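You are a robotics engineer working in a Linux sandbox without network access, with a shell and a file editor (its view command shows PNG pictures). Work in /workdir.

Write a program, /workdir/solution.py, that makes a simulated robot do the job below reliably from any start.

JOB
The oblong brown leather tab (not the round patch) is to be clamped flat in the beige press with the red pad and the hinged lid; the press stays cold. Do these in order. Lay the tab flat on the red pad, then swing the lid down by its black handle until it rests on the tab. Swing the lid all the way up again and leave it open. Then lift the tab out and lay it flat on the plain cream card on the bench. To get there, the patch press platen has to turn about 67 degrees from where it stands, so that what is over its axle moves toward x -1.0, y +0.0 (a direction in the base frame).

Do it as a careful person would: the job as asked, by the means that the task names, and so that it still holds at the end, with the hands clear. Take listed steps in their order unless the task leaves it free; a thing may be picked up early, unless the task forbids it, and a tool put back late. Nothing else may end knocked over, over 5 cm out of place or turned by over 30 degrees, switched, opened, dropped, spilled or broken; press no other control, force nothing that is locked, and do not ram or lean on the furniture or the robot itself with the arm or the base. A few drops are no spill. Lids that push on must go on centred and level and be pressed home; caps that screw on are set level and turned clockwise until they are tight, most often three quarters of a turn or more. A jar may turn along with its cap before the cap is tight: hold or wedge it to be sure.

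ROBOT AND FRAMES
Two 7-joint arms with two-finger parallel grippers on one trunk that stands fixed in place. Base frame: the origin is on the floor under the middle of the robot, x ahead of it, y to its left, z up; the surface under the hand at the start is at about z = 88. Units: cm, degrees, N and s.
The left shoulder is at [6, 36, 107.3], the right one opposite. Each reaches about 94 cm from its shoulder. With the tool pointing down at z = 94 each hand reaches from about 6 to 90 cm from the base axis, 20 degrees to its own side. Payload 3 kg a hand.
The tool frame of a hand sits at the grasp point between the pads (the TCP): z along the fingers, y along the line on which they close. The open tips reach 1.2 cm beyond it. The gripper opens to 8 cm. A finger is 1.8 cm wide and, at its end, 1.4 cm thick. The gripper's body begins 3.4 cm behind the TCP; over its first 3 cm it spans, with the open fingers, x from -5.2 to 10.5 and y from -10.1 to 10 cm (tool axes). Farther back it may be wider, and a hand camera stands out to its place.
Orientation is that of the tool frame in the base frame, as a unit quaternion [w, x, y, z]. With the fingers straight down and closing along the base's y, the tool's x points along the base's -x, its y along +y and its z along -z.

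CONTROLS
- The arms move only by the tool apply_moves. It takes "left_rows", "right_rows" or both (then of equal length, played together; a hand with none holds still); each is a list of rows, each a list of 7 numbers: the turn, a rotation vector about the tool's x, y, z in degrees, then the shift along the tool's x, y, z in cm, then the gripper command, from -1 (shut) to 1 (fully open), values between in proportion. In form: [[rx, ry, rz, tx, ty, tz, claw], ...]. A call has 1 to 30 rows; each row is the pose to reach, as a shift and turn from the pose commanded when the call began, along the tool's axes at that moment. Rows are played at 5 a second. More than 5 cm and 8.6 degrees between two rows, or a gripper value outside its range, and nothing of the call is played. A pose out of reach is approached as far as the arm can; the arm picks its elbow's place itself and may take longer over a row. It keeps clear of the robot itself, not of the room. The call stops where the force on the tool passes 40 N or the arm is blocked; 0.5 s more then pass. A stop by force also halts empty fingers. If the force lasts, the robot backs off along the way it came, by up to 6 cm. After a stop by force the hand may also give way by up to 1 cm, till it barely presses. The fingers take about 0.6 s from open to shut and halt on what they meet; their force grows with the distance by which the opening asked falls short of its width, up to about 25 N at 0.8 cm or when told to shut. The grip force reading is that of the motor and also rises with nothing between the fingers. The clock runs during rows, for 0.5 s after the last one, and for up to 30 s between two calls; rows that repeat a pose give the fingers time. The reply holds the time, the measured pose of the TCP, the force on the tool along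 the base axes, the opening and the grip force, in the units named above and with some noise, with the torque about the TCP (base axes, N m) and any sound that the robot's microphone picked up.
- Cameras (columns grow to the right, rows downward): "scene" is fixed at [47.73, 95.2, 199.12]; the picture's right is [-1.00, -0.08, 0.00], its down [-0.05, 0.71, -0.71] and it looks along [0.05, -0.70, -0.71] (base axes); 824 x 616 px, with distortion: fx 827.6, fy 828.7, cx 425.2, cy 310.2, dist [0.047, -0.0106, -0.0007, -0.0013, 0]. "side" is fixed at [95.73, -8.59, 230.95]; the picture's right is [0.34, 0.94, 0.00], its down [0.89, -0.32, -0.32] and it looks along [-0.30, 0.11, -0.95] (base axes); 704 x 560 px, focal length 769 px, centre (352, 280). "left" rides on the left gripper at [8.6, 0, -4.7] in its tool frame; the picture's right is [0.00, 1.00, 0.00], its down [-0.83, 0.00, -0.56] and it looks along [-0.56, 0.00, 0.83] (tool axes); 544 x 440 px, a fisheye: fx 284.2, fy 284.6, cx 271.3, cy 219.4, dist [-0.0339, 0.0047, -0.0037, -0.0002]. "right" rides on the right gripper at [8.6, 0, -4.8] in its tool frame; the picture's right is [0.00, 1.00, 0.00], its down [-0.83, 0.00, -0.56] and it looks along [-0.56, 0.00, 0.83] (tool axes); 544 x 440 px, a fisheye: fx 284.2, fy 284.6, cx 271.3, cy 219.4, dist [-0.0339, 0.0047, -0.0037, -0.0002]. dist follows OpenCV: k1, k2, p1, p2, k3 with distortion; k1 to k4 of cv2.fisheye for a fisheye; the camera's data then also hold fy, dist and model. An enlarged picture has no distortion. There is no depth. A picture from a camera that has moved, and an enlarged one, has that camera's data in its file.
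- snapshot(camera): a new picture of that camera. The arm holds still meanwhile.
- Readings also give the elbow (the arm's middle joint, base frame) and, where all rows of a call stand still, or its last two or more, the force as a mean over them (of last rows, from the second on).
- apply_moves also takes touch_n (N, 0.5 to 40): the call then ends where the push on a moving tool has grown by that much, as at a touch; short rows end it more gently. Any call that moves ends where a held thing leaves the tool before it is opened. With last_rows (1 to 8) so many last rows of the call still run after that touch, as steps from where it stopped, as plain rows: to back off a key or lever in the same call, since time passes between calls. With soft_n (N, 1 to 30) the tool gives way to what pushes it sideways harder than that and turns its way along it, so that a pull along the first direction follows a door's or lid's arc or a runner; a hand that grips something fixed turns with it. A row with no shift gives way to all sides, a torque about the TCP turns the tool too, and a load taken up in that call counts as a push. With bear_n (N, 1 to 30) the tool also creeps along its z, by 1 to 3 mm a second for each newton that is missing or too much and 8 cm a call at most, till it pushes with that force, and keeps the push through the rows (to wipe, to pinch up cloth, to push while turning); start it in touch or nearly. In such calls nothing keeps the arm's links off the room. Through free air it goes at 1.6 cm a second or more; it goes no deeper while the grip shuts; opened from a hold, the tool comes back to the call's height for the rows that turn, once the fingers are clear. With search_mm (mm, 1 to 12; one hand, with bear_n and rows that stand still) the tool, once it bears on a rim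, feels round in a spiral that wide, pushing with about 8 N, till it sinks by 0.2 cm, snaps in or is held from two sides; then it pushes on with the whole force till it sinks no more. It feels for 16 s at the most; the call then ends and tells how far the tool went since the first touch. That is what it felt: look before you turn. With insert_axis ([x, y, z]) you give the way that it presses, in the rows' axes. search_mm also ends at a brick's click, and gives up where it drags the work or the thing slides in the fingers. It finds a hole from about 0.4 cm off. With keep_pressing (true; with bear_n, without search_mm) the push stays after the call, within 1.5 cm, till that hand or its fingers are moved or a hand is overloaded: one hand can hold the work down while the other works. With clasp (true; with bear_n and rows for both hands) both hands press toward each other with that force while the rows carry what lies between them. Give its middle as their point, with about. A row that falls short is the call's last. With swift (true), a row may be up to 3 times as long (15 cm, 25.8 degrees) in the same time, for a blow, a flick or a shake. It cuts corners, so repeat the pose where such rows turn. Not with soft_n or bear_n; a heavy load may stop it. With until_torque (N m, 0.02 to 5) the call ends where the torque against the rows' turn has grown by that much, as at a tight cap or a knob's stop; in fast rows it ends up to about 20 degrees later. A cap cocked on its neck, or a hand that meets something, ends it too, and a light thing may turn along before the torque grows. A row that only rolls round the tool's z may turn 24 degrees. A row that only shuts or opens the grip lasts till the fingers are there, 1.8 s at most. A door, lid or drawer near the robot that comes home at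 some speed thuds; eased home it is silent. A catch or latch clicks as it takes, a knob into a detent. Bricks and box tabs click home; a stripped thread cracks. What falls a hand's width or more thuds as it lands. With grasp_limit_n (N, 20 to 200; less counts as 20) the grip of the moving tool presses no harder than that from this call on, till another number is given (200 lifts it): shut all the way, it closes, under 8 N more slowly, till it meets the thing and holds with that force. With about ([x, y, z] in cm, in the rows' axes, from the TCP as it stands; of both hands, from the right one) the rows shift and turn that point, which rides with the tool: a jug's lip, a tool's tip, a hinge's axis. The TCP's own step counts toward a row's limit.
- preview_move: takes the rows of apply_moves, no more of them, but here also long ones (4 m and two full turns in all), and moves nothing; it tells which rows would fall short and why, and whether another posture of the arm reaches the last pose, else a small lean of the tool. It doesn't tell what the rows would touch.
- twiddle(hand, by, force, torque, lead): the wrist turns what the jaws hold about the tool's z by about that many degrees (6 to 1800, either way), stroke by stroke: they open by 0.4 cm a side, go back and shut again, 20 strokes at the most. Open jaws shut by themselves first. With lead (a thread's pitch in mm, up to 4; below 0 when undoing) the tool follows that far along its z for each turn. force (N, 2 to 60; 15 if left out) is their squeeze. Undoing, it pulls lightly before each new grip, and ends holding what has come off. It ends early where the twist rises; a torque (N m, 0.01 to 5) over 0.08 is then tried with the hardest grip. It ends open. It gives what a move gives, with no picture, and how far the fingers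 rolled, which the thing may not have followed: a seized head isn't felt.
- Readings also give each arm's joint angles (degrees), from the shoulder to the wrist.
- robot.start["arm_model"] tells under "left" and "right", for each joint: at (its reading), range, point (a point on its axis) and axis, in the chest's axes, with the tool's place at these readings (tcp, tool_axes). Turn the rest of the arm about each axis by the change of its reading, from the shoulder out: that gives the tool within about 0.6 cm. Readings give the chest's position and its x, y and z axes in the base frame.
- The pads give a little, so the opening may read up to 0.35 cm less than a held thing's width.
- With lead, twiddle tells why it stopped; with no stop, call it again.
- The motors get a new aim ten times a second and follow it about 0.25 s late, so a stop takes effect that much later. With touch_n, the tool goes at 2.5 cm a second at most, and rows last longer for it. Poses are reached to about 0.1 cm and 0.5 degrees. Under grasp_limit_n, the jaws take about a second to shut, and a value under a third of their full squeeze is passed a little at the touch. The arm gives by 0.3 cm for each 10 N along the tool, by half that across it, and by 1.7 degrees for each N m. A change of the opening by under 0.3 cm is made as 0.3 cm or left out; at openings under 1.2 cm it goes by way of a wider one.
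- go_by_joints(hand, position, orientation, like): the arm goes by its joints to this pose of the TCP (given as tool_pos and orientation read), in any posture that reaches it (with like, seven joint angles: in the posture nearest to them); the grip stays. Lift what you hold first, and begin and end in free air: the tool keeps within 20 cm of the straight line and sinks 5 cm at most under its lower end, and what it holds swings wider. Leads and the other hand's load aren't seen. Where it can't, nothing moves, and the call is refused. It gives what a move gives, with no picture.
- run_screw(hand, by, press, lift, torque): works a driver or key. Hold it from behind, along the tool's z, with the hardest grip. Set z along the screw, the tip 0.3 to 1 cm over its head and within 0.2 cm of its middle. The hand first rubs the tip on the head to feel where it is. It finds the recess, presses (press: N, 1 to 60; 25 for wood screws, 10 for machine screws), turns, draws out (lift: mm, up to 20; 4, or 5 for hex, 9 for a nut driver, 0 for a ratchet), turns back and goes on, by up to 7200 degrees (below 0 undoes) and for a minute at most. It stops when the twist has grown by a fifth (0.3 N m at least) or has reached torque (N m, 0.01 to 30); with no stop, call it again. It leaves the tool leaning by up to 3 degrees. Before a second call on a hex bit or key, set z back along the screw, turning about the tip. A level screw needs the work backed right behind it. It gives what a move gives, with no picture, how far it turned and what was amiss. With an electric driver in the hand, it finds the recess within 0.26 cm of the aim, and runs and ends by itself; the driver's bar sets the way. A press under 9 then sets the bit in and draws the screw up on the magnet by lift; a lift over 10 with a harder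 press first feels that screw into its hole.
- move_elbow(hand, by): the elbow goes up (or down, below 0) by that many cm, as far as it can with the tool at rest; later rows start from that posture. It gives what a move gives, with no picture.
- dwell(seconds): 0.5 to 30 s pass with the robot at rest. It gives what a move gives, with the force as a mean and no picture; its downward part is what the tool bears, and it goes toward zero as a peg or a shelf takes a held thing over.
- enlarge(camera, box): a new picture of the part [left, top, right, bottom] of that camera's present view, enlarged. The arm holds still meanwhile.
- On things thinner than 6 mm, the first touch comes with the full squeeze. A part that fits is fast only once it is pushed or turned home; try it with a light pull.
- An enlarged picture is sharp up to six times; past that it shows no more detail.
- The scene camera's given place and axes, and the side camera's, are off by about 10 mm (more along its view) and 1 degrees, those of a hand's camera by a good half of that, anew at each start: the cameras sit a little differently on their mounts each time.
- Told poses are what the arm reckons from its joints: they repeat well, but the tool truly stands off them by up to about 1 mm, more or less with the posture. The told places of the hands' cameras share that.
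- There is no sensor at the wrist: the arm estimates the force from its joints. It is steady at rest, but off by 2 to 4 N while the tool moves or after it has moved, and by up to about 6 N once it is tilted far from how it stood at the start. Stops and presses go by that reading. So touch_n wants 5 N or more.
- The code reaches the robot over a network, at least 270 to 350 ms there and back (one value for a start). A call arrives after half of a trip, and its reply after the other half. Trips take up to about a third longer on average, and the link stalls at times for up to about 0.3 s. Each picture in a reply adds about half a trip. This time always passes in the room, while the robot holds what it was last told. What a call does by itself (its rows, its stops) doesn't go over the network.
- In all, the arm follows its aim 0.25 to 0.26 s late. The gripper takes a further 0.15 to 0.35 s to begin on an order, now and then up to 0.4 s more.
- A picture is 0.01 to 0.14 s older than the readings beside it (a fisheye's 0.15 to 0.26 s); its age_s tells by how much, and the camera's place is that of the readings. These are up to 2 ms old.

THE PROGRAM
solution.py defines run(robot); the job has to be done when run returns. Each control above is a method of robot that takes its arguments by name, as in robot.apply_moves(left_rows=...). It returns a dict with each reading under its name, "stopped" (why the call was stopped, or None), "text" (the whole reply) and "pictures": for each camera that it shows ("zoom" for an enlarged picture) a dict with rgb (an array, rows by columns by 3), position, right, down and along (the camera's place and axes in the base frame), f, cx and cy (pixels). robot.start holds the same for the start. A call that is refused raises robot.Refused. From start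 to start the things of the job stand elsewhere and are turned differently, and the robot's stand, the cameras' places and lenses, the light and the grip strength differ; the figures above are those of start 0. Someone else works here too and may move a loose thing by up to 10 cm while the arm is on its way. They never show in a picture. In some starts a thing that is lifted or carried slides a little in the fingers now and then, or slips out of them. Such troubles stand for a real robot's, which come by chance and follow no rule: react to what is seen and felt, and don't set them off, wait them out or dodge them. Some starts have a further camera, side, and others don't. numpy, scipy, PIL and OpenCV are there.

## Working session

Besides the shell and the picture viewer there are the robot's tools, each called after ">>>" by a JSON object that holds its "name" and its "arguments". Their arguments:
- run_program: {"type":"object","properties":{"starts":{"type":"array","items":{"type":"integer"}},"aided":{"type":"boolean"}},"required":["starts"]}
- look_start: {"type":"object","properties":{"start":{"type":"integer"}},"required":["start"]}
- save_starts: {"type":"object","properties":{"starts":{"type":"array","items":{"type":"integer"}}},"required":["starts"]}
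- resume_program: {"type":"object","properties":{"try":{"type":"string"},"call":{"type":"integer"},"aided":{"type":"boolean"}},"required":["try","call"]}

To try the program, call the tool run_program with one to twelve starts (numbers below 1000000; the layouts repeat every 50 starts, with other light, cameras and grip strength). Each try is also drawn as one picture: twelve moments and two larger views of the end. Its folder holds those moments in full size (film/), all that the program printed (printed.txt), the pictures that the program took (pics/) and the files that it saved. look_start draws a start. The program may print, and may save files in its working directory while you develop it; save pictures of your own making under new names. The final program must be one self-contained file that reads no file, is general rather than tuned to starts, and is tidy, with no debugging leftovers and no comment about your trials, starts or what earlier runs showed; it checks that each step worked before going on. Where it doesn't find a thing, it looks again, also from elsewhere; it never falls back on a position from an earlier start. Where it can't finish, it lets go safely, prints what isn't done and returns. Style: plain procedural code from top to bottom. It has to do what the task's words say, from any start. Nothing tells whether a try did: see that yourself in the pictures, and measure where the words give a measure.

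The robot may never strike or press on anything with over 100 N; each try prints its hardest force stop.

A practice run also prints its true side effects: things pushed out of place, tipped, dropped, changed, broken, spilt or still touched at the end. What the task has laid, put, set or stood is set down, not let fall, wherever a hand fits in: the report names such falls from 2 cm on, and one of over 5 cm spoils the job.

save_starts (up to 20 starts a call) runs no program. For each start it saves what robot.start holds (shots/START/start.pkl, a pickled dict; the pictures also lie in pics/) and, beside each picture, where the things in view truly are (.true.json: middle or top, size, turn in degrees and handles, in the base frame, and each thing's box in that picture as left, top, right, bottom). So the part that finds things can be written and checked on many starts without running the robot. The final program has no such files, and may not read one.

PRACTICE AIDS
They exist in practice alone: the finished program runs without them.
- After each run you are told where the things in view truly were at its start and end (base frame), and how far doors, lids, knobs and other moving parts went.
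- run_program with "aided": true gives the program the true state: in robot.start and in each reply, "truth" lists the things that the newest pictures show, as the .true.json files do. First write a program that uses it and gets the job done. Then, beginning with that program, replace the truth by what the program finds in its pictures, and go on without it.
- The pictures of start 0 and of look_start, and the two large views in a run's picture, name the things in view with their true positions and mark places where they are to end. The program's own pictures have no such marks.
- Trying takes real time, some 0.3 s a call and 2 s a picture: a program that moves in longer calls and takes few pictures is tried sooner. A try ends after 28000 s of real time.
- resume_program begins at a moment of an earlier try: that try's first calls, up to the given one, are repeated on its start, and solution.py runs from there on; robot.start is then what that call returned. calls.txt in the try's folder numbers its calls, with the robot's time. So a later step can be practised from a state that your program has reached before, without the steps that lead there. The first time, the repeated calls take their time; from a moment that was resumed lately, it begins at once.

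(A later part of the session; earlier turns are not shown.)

>>> {"name": "run_program", "arguments": {"starts": [8034,8085,8136,8187,8238,8289,8340,8391,8442,8494,8545,8596]}}

```text
start 8034: the program ran to its end; ended at 270 s after 169 calls; force stops 0; side effects: none; picture: runs/039_start8034/film.png
truly, at the start (base frame, cm): leather tab middle [40.1, 9.5, 88.2], turned 41.0 degrees; patch press pad top [77.0, -2.9, 93.2], turned -90.0 degrees; patch press platen middle [81.9, -2.9, 107.8], turned to 69.6 degrees (shut 0.0, open 70.0); laundry card middle [55.8, 30.7, 88.0], turned 111.0 degrees
truly, at the end (base frame, cm): leather tab middle [55.6, 30.8, 88.3], turned 112.0 degrees; patch press pad top [77.0, -2.9, 93.2], turned -90.0 degrees; patch press platen middle [82.0, -2.9, 107.8], turned to 69.9 degrees (shut 0.0, open 70.0); laundry card middle [55.8, 30.7, 88.0], turned 111.0 degrees
truly, parts that move: patch press platen turns from 0 (shut) to 70 (open) degrees: 69.6 at the start, 2.5 to 70 on the way, 69.9 at the end; patch press heat dial turns from 0 (shut) to 180 (open) degrees: 0 at the start, 0 to 0 on the way, 0 at the end; kitchen scale tare button slides from 0 (shut) to 2 (open) mm: -0 at the start, -0 to -0 on the way, -0 at the end; eyelet press lever turns from 0 (shut) to 28 (open) degrees: -0 at the start, -0 to -0 on the way, -0 at the end; battery tester test button slides from 0 (shut) to 3 (open) mm: -0 at the start, -0 to -0 on the way, -0 at the end; label printer print button slides from 0 (shut) to 3 (open) mm: -0 at the start, -0 to -0 on the way, -0 at the end; yarn winder turning plate turns from 0 (shut) to 360 (open) degrees: -0 at the start, -0 to -0 on the way, -0 at the end; yarn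 winder crank turns from 0 (shut) to 360 (open) degrees: -0 at the start, -0 to -0 on the way, -0 at the end
The tab was clamped and lies on the card; the press is open.

start 8085: the program ran to its end; ended at 239 s after 153 calls; force stops 0; side effects: none; picture: runs/039_start8085/film.png
truly, at the start (base frame, cm): leather tab middle [50.5, -4.4, 88.2], turned -54.0 degrees; patch press pad top [77.0, -7.9, 93.2], turned -90.0 degrees; patch press platen middle [81.9, -7.9, 107.8], turned to 69.6 degrees (shut 0.0, open 70.0); laundry card middle [59.2, 40.2, 88.0], turned 93.0 degrees
truly, at the end (base frame, cm): leather tab middle [59.1, 40.3, 88.3], turned -87.0 degrees; patch press pad top [77.0, -7.9, 93.2], turned -90.0 degrees; patch press platen middle [82.0, -7.9, 107.8], turned to 69.9 degrees (shut 0.0, open 70.0); laundry card middle [59.2, 40.2, 88.0], turned 93.0 degrees
truly, parts that move: patch press platen turns from 0 (shut) to 70 (open) degrees: 69.6 at the start, 2.4 to 70 on the way, 69.9 at the end; patch press heat dial turns from 0 (shut) to 180 (open) degrees: 0 at the start, 0 to 0 on the way, 0 at the end; kitchen scale tare button slides from 0 (shut) to 2 (open) mm: -0 at the start, -0 to -0 on the way, -0 at the end; eyelet press lever turns from 0 (shut) to 28 (open) degrees: -0 at the start, -0 to -0 on the way, -0 at the end; battery tester test button slides from 0 (shut) to 3 (open) mm: -0 at the start, -0 to -0 on the way, -0 at the end; label printer print button slides from 0 (shut) to 3 (open) mm: -0 at the start, -0 to -0 on the way, -0 at the end; yarn winder turning plate turns from 0 (shut) to 360 (open) degrees: -0 at the start, -0 to -0 on the way, -0 at the end; yarn winder crank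 turns from 0 (shut) to 360 (open) degrees: -0 at the start, -0 to -0 on the way, -0 at the end
The tab was clamped and lies on the card; the press is open.

start 8136: the program ran to its end; ended at 255 s after 154 calls; force stops 0; side effects: none; picture: runs/039_start8136/film.png
truly, at the start (base frame, cm): leather tab middle [50.6, -2.9, 88.2], turned -118.0 degrees; patch press pad top [82.0, -7.9, 93.2], turned -90.0 degrees; patch press platen middle [86.9, -7.9, 107.8], turned to 69.6 degrees (shut 0.0, open 70.0); laundry card middle [49.0, 16.1, 88.0], turned 29.0 degrees
truly, at the end (base frame, cm): leather tab middle [49.0, 16.4, 88.3], turned -151.0 degrees; patch press pad top [82.0, -7.9, 93.2], turned -90.0 degrees; patch press platen middle [86.9, -7.9, 107.8], turned to 69.8 degrees (shut 0.0, open 70.0); laundry card middle [49.0, 16.1, 88.0], turned 29.0 degrees
truly, parts that move: patch press platen turns from 0 (shut) to 70 (open) degrees: 69.6 at the start, 2.5 to 69.9 on the way, 69.8 at the end; patch press heat dial turns from 0 (shut) to 180 (open) degrees: 0 at the start, 0 to 0 on the way, 0 at the end; kitchen scale tare button slides from 0 (shut) to 2 (open) mm: -0 at the start, -0 to -0 on the way, -0 at the end; eyelet press lever turns from 0 (shut) to 28 (open) degrees: -0 at the start, -0 to -0 on the way, -0 at the end; yarn winder turning plate turns from 0 (shut) to 360 (open) degrees: -0 at the start, -0 to -0 on the way, -0 at the end; yarn winder crank turns from 0 (shut) to 360 (open) degrees: -0 at the start, -0 to -0 on the way, -0 at the end; battery tester test button slides from 0 (shut) to 3 (open) mm: -0 at the start, -0 to -0 on the way, -0 at the end
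The tab was clamped and lies on the card; the press is open.

start 8187: the program ran to its end; ended at 387 s after 240 calls; force stops 0; side effects: none; picture: runs/039_start8187/film.png
truly, at the start (base frame, cm): leather tab middle [41.9, 19.3, 88.2], turned 173.0 degrees; patch press pad top [77.0, -2.9, 93.2], turned -90.0 degrees; patch press platen middle [81.9, -2.9, 107.8], turned to 69.6 degrees (shut 0.0, open 70.0); laundry card middle [56.3, 43.9, 88.0], turned -70.0 degrees
truly, at the end (base frame, cm): leather tab middle [56.2, 43.9, 88.3], turned -70.0 degrees; patch press pad top [77.0, -2.9, 93.2], turned -90.0 degrees; patch press platen middle [82.0, -2.9, 107.8], turned to 69.9 degrees (shut 0.0, open 70.0); laundry card middle [56.3, 43.9, 88.0], turned -70.0 degrees
truly, parts that move: patch press platen turns from 0 (shut) to 70 (open) degrees: 69.6 at the start, 2.4 to 70 on the way, 69.9 at the end; patch press heat dial turns from 0 (shut) to 180 (open) degrees: 0 at the start, 0 to 0 on the way, 0 at the end; kitchen scale tare button slides from 0 (shut) to 2 (open) mm: -0 at the start, -0 to -0 on the way, -0 at the end; eyelet press lever turns from 0 (shut) to 28 (open) degrees: -0 at the start, -0 to -0 on the way, -0 at the end; battery tester test button slides from 0 (shut) to 3 (open) mm: -0 at the start, -0 to -0 on the way, -0 at the end; label printer print button slides from 0 (shut) to 3 (open) mm: -0 at the start, -0 to -0 on the way, -0 at the end; yarn winder turning plate turns from 0 (shut) to 360 (open) degrees: -0 at the start, -0 to -0 on the way, -0 at the end; yarn winder crank turns from 0 (shut) to 360 (open) degrees: -0 at the start, -0 to -0 on the way, -0 at the end
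The tab slipped out of the fingers and is taken up again.
The tab slipped out of the fingers and is taken up again.
The tab slipped out of the fingers and is taken up again.
The tab was clamped and lies on the card; the press is open.

start 8238: the program ran to its end; ended at 255 s after 153 calls; force stops 0; side effects: none; picture: runs/039_start8238/film.png
truly, at the start (base frame, cm): leather tab middle [54.4, 7.9, 88.2], turned -57.0 degrees; patch press pad top [77.0, -7.9, 93.2], turned -90.0 degrees; patch press platen middle [81.9, -7.9, 107.8], turned to 69.6 degrees (shut 0.0, open 70.0); laundry card middle [46.8, 39.0, 88.0], turned 146.0 degrees
truly, at the end (base frame, cm): leather tab middle [46.6, 39.0, 88.3], turned -34.0 degrees; patch press pad top [77.0, -7.9, 93.2], turned -90.0 degrees; patch press platen middle [82.0, -7.9, 107.8], turned to 69.9 degrees (shut 0.0, open 70.0); laundry card middle [46.8, 39.0, 88.0], turned 146.0 degrees
truly, parts that move: patch press platen turns from 0 (shut) to 70 (open) degrees: 69.6 at the start, 2.5 to 70 on the way, 69.9 at the end; patch press heat dial turns from 0 (shut) to 180 (open) degrees: 0 at the start, 0 to 0 on the way, 0 at the end; kitchen scale tare button slides from 0 (shut) to 2 (open) mm: -0 at the start, -0 to -0 on the way, -0 at the end; eyelet press lever turns from 0 (shut) to 28 (open) degrees: -0 at the start, -0 to -0 on the way, -0 at the end; battery tester test button slides from 0 (shut) to 3 (open) mm: -0 at the start, -0 to -0 on the way, -0 at the end; yarn winder turning plate turns from 0 (shut) to 360 (open) degrees: -0 at the start, -0 to -0 on the way, -0 at the end; label printer print button slides from 0 (shut) to 3 (open) mm: -0 at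 the start, -0 to -0 on the way, -0 at the end; yarn winder crank turns from 0 (shut) to 360 (open) degrees: -0 at the start, -0 to -0 on the way, -0 at the end
The tab was clamped and lies on the card; the press is open.

start 8289: the program ran to its end; ended at 244 s after 154 calls; force stops 0; side effects: none; picture: runs/039_start8289/film.png
truly, at the start (base frame, cm): leather tab middle [54.4, 11.4, 88.2], turned -1.0 degrees; patch press pad top [77.0, -7.9, 93.2], turned -90.0 degrees; patch press platen middle [81.9, -7.9, 107.8], turned to 69.6 degrees (shut 0.0, open 70.0); laundry card middle [53.6, 33.5, 88.0], turned 98.0 degrees
truly, at the end (base frame, cm): leather tab middle [53.5, 33.7, 88.3], turned -83.0 degrees; patch press pad top [77.0, -7.9, 93.2], turned -90.0 degrees; patch press platen middle [82.0, -7.9, 107.8], turned to 69.9 degrees (shut 0.0, open 70.0); laundry card middle [53.6, 33.5, 88.0], turned 98.0 degrees
truly, parts that move: patch press platen turns from 0 (shut) to 70 (open) degrees: 69.6 at the start, 2.5 to 70 on the way, 69.9 at the end; patch press heat dial turns from 0 (shut) to 180 (open) degrees: 0 at the start, 0 to 0 on the way, 0 at the end; kitchen scale tare button slides from 0 (shut) to 2 (open) mm: -0 at the start, -0 to -0 on the way, -0 at the end; eyelet press lever turns from 0 (shut) to 28 (open) degrees: -0 at the start, -0 to -0 on the way, -0 at the end; battery tester test button slides from 0 (shut) to 3 (open) mm: -0 at the start, -0 to -0 on the way, -0 at the end; label printer print button slides from 0 (shut) to 3 (open) mm: -0 at the start, -0 to -0 on the way, -0 at the end; yarn winder turning plate turns from 0 (shut) to 360 (open) degrees: -0 at the start, -0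 to -0 on the way, -0 at the end; yarn winder crank turns from 0 (shut) to 360 (open) degrees: -0 at the start, -0 to -0 on the way, -0 at the end
The tab was clamped and lies on the card; the press is open.

start 8340: the program ran to its end; ended at 249 s after 154 calls; force stops 0; side effects: none; picture: runs/039_start8340/film.png
truly, at the start (base frame, cm): leather tab middle [42.6, 5.1, 88.2], turned 151.0 degrees; patch press pad top [77.0, -7.9, 93.2], turned -90.0 degrees; patch press platen middle [81.9, -7.9, 107.8], turned to 69.6 degrees (shut 0.0, open 70.0); laundry card middle [43.4, 30.6, 88.0], turned 150.0 degrees
truly, at the end (base frame, cm): leather tab middle [43.3, 30.6, 88.3], turned 150.0 degrees; patch press pad top [77.0, -7.9, 93.2], turned -90.0 degrees; patch press platen middle [82.0, -7.9, 107.8], turned to 69.9 degrees (shut 0.0, open 70.0); laundry card middle [43.4, 30.6, 88.0], turned 150.0 degrees
truly, parts that move: patch press platen turns from 0 (shut) to 70 (open) degrees: 69.6 at the start, 2.5 to 70 on the way, 69.9 at the end; patch press heat dial turns from 0 (shut) to 180 (open) degrees: 0 at the start, 0 to 0 on the way, 0 at the end; kitchen scale tare button slides from 0 (shut) to 2 (open) mm: -0 at the start, -0 to -0 on the way, -0 at the end; eyelet press lever turns from 0 (shut) to 28 (open) degrees: -0 at the start, -0 to -0 on the way, -0 at the end; battery tester test button slides from 0 (shut) to 3 (open) mm: -0 at the start, -0 to -0 on the way, -0 at the end; yarn winder turning plate turns from 0 (shut) to 360 (open) degrees: -0 at the start, -0 to -0 on the way, -0 at the end; label printer print button slides from 0 (shut) to 3 (open) mm: -0 at the start, -0 to -0 on the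 way, -0 at the end
The tab was clamped and lies on the card; the press is open.

start 8391: the program ran to its end; ended at 259 s after 165 calls; force stops 0; side effects: none; picture: runs/039_start8391/film.png
truly, at the start (base frame, cm): leather tab middle [46.7, 0.6, 88.2], turned -72.0 degrees; patch press pad top [82.0, -7.9, 93.2], turned -90.0 degrees; patch press platen middle [86.9, -7.9, 107.8], turned to 69.6 degrees (shut 0.0, open 70.0); laundry card middle [64.8, 16.2, 88.0], turned -179.0 degrees
truly, at the end (base frame, cm): leather tab middle [64.6, 16.0, 88.3], turned 1.0 degrees; patch press pad top [82.0, -7.9, 93.2], turned -90.0 degrees; patch press platen middle [86.8, -7.9, 107.7], turned to 69.1 degrees (shut 0.0, open 70.0); laundry card middle [64.8, 16.2, 88.0], turned -179.0 degrees
truly, parts that move: patch press platen turns from 0 (shut) to 70 (open) degrees: 69.6 at the start, 2.5 to 69.7 on the way, 69.1 at the end; patch press heat dial turns from 0 (shut) to 180 (open) degrees: 0 at the start, 0 to 0 on the way, 0 at the end; kitchen scale tare button slides from 0 (shut) to 2 (open) mm: -0 at the start, -0 to -0 on the way, -0 at the end; eyelet press lever turns from 0 (shut) to 28 (open) degrees: -0 at the start, -0 to -0 on the way, -0 at the end; battery tester test button slides from 0 (shut) to 3 (open) mm: -0 at the start, -0 to -0 on the way, -0 at the end; label printer print button slides from 0 (shut) to 3 (open) mm: -0 at the start, -0 to -0 on the way, -0 at the end; yarn winder turning plate turns from 0 (shut) to 360 (open) degrees: -0 at the start, -0 to -0 on the way, -0 at the end; yarn winder crank turns from 0 (shut) to 360 (open) degrees: -0 at the start, -0 to -0 on the way, -0 at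 the end
The tab was clamped and lies on the card; the press is open.

start 8442: the program ran to its end; ended at 337 s after 214 calls; force stops 0; side effects: none; picture: runs/039_start8442/film.png
truly, at the start (base frame, cm): leather tab middle [41.5, 9.4, 88.2], turned 99.0 degrees; patch press pad top [77.0, -7.9, 93.2], turned -90.0 degrees; patch press platen middle [81.9, -7.9, 107.8], turned to 69.6 degrees (shut 0.0, open 70.0); laundry card middle [58.4, 31.9, 88.0], turned -12.0 degrees
truly, at the end (base frame, cm): leather tab middle [58.2, 31.9, 88.3], turned 169.0 degrees; patch press pad top [77.0, -7.9, 93.2], turned -90.0 degrees; patch press platen middle [81.9, -7.9, 107.8], turned to 69.5 degrees (shut 0.0, open 70.0); laundry card middle [58.4, 31.9, 88.0], turned -12.0 degrees
truly, parts that move: patch press platen turns from 0 (shut) to 70 (open) degrees: 69.6 at the start, 2.4 to 70 on the way, 69.5 at the end; patch press heat dial turns from 0 (shut) to 180 (open) degrees: 0 at the start, 0 to 0 on the way, 0 at the end; kitchen scale tare button slides from 0 (shut) to 2 (open) mm: -0 at the start, -0 to -0 on the way, -0 at the end; eyelet press lever turns from 0 (shut) to 28 (open) degrees: -0 at the start, -0 to -0 on the way, -0 at the end; label printer print button slides from 0 (shut) to 3 (open) mm: -0 at the start, -0 to -0 on the way, -0 at the end; battery tester test button slides from 0 (shut) to 3 (open) mm: -0 at the start, -0 to -0 on the way, -0 at the end; yarn winder turning plate turns from 0 (shut) to 360 (open) degrees: -0 at the start, -0 to -0 on the way, -0 at the end; yarn winder crank turns from 0 (shut) to 360 (open) degrees: -0 at the start, -0 to -0 on the way, -0 at the end
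The tab slipped out of the fingers and is taken up again.
The tab slipped out of the fingers and is taken up again.
The tab was clamped and lies on the card; the press is open.

start 8494: the program ran to its end; ended at 277 s after 177 calls; force stops 0; side effects: none; picture: runs/039_start8494/film.png
truly, at the start (base frame, cm): leather tab middle [45.0, 31.5, 88.2], turned 21.0 degrees; patch press pad top [77.0, 2.1, 93.2], turned -90.0 degrees; patch press platen middle [81.9, 2.1, 107.8], turned to 69.6 degrees (shut 0.0, open 70.0); laundry card middle [56.8, 18.8, 88.0], turned -179.0 degrees
truly, at the end (base frame, cm): leather tab middle [56.7, 18.7, 88.3], turned -179.0 degrees; patch press pad top [77.0, 2.1, 93.2], turned -90.0 degrees; patch press platen middle [82.0, 2.1, 107.8], turned to 70.0 degrees (shut 0.0, open 70.0); laundry card middle [56.8, 18.8, 88.0], turned -179.0 degrees
truly, parts that move: patch press platen turns from 0 (shut) to 70 (open) degrees: 69.6 at the start, 2.5 to 70 on the way, 70 at the end; patch press heat dial turns from 0 (shut) to 180 (open) degrees: 0 at the start, 0 to 0 on the way, 0 at the end; kitchen scale tare button slides from 0 (shut) to 2 (open) mm: -0 at the start, -0 to -0 on the way, -0 at the end; eyelet press lever turns from 0 (shut) to 28 (open) degrees: -0 at the start, -0 to -0 on the way, -0 at the end; battery tester test button slides from 0 (shut) to 3 (open) mm: -0 at the start, -0 to -0 on the way, -0 at the end; yarn winder turning plate turns from 0 (shut) to 360 (open) degrees: -0 at the start, -0 to -0 on the way, -0 at the end; yarn winder crank turns from 0 (shut) to 360 (open) degrees: -0 at the start, -0 to -0 on the way, -0 at the end
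The tab slipped out of the fingers and is taken up again.
The tab was clamped and lies on the card; the press is open.

start 8545: the program ran to its end; ended at 238 s after 154 calls; force stops 0; side effects: none; picture: runs/039_start8545/film.png
truly, at the start (base frame, cm): leather tab middle [49.2, -2.1, 88.2], turned -146.0 degrees; patch press pad top [77.0, -17.9, 93.2], turned -90.0 degrees; patch press platen middle [81.9, -17.9, 107.8], turned to 69.6 degrees (shut 0.0, open 70.0); laundry card middle [53.3, 18.1, 88.0], turned 51.0 degrees
truly, at the end (base frame, cm): leather tab middle [53.3, 18.2, 88.3], turned -129.0 degrees; patch press pad top [77.0, -17.9, 93.2], turned -90.0 degrees; patch press platen middle [82.0, -17.9, 107.8], turned to 70.0 degrees (shut 0.0, open 70.0); laundry card middle [53.3, 18.1, 88.0], turned 51.0 degrees; iron-on patch middle [50.0, -35.0, 88.1], turned 90.0 degrees
truly, parts that move: patch press platen turns from 0 (shut) to 70 (open) degrees: 69.6 at the start, 2.5 to 70 on the way, 70 at the end; patch press heat dial turns from 0 (shut) to 180 (open) degrees: 0 at the start, 0 to 0 on the way, 0 at the end; kitchen scale tare button slides from 0 (shut) to 2 (open) mm: -0 at the start, -0 to -0 on the way, -0 at the end; eyelet press lever turns from 0 (shut) to 28 (open) degrees: -0 at the start, -0 to -0 on the way, -0 at the end; battery tester test button slides from 0 (shut) to 3 (open) mm: -0 at the start, -0 to -0 on the way, -0 at the end; label printer print button slides from 0 (shut) to 3 (open) mm: -0 at the start, -0 to -0 on the way, -0 at the end; yarn winder turning plate turns from 0 (shut) to 360 (open) degrees: -0 at the start, -0 to -0 on the way, -0 at the end; yarn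 winder crank turns from 0 (shut) to 360 (open) degrees: -0 at the start, -0 to -0 on the way, -0 at the end
The tab was clamped and lies on the card; the press is open.

start 8596: the program ran to its end; ended at 243 s after 153 calls; force stops 0; side effects: none; picture: runs/039_start8596/film.png
truly, at the start (base frame, cm): leather tab middle [37.9, 20.3, 88.2], turned -87.0 degrees; patch press pad top [77.0, -2.9, 93.2], turned -90.0 degrees; patch press platen middle [81.9, -2.9, 107.8], turned to 69.6 degrees (shut 0.0, open 70.0); laundry card middle [54.4, 40.1, 88.0], turned -68.0 degrees
truly, at the end (base frame, cm): leather tab middle [54.2, 40.3, 88.3], turned -68.0 degrees; patch press pad top [77.0, -2.9, 93.2], turned -90.0 degrees; patch press platen middle [82.0, -2.9, 107.8], turned to 69.9 degrees (shut 0.0, open 70.0); laundry card middle [54.4, 40.1, 88.0], turned -68.0 degrees
truly, parts that move: patch press platen turns from 0 (shut) to 70 (open) degrees: 69.6 at the start, 2.5 to 70 on the way, 69.9 at the end; patch press heat dial turns from 0 (shut) to 180 (open) degrees: 0 at the start, 0 to 0 on the way, 0 at the end; kitchen scale tare button slides from 0 (shut) to 2 (open) mm: -0 at the start, -0 to -0 on the way, -0 at the end; eyelet press lever turns from 0 (shut) to 28 (open) degrees: -0 at the start, -0 to -0 on the way, -0 at the end; battery tester test button slides from 0 (shut) to 3 (open) mm: -0 at the start, -0 to -0 on the way, -0 at the end; label printer print button slides from 0 (shut) to 3 (open) mm: -0 at the start, -0 to -0 on the way, -0 at the end; yarn winder turning plate turns from 0 (shut) to 360 (open) degrees: -0 at the start, -0 to -0 on the way, -0 at the end; yarn winder crank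 turns from 0 (shut) to 360 (open) degrees: -0 at the start, -0 to -0 on the way, -0 at the end
The tab was clamped and lies on the card; the press is open.
```

View /workdir/runs/039_start8187/film.png

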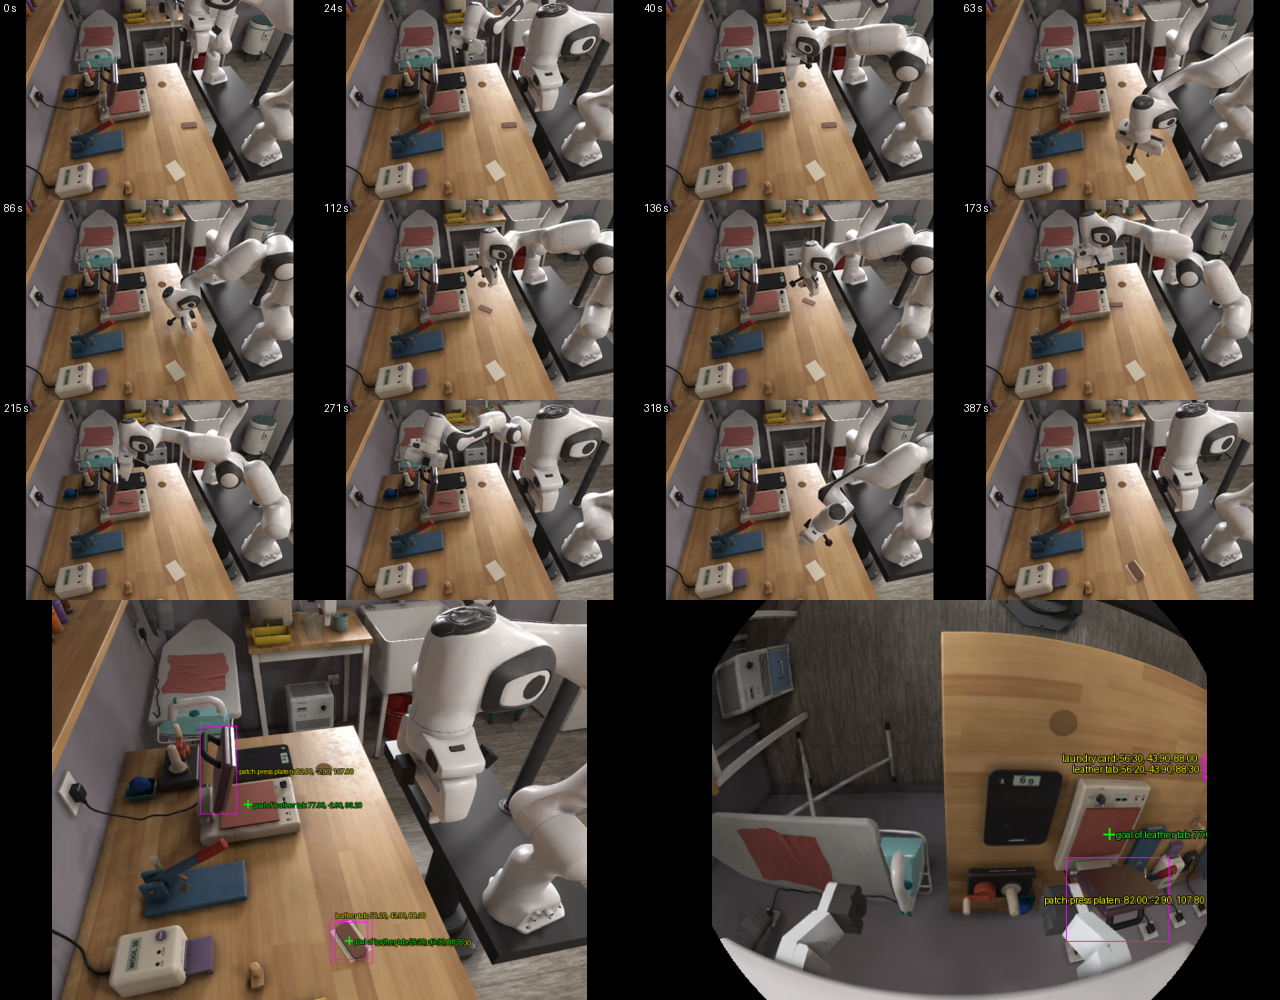

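```bash
cd /workdir && cmp solution.py dev/main.py && cmp solution.py runs/039_start8187/solution.py && cmp solution.py runs/038_start7021/solution.py && echo same; grep -c slipped runs/038_*/printed.txt runs/039_*/printed.txt | grep -v ':0'; cat runs/038_*/printed.txt runs/039_*/printed.txt | sort | uniq -c; grep -n "#" solution.py | cut -c1-130
```

```text
same
runs/038_start7072/printed.txt:1
runs/038_start7481/printed.txt:2
runs/039_start8187/printed.txt:3
runs/039_start8442/printed.txt:2
runs/039_start8494/printed.txt:1
      9 The tab slipped out of the fingers and is taken up again.
     24 The tab was clamped and lies on the card; the press is open.
21:BAR = np.array([-18.5, 1.5, 3.0])  # where the left hand grips the handle, from the hinge of the shut lid
23:STAND_OFF = 7  # of the hand from the handle, to look at it
24:PRESS_BOXES = np.array([[(-14.4, -11.5, -5.2), (14.5, 11.5, -0.7)],  # base
25:                        [(-8.5, -9.0, -0.7), (8.5, 9.0, 0.0)],  # pad
26:                        [(-13.3, -7.7, -0.7), (-9.9, -4.3, 1.9)],  # heat dial
27:                        [(9.0, -7.0, -0.7), (14.0, 7.0, 6.5)]])  # hinge
30:HAND_BOXES = [[(-1.8, -10, -4.2), (1.8, 10, -3.35), 0.6],  # face of the gripper
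31:              [(-2.7, -10, -10.7), (2.7, 10, -7), 1.8],  # its body
32:              [(-5.2, -1.7, -8), (-3, 1.7, -4.4), 1.2],  # its plug
33:              [(7.4, -1.4, -6), (9.3, 1.4, -4.7), 1.4],  # face of the camera
34:              [(7.4, -1.4, -8.2), (10.8, 1.4, -6.2), 1.4],  # its body
35:              [(-4, -4, -27), (4, 4, -10.7), 2.7]]  # wrist
37:GRIP_TILT = 27  # a tilted hand reaches the pad and keeps clear of the open lid
38:SHUT, OFF_BAR, APART, AROUND_BAR, OFF_TAB, AROUND_TAB, OPEN = 0.0, 2.4, 3.0, 3.2, 5.5, 6.5, 8.0  # of the jaws
44:now = {}  # the latest readings
45:known = {}  # the latest places of 'press', 'tab' and 'card', angle of the 'lid' and close 'view'
46:mount = {}  # shift and turn of each hand camera from where it is told to be
47:tones = {}  # colours of the 'beige' press, the 'red' pad and the 'wood' in the left camera
50:# Geometry
102:# Pictures
245:# Motion
287:        if rows and np.linalg.norm(turn - rows[-1][:3]) > 180:  # the same way round, past half a turn
415:# Finding things
557:# The tab
670:            shift(robot, 'left', 0.2 * UP, AROUND_TAB)  # the jaws must pass over the card
784:# The lid
885:# The job
```

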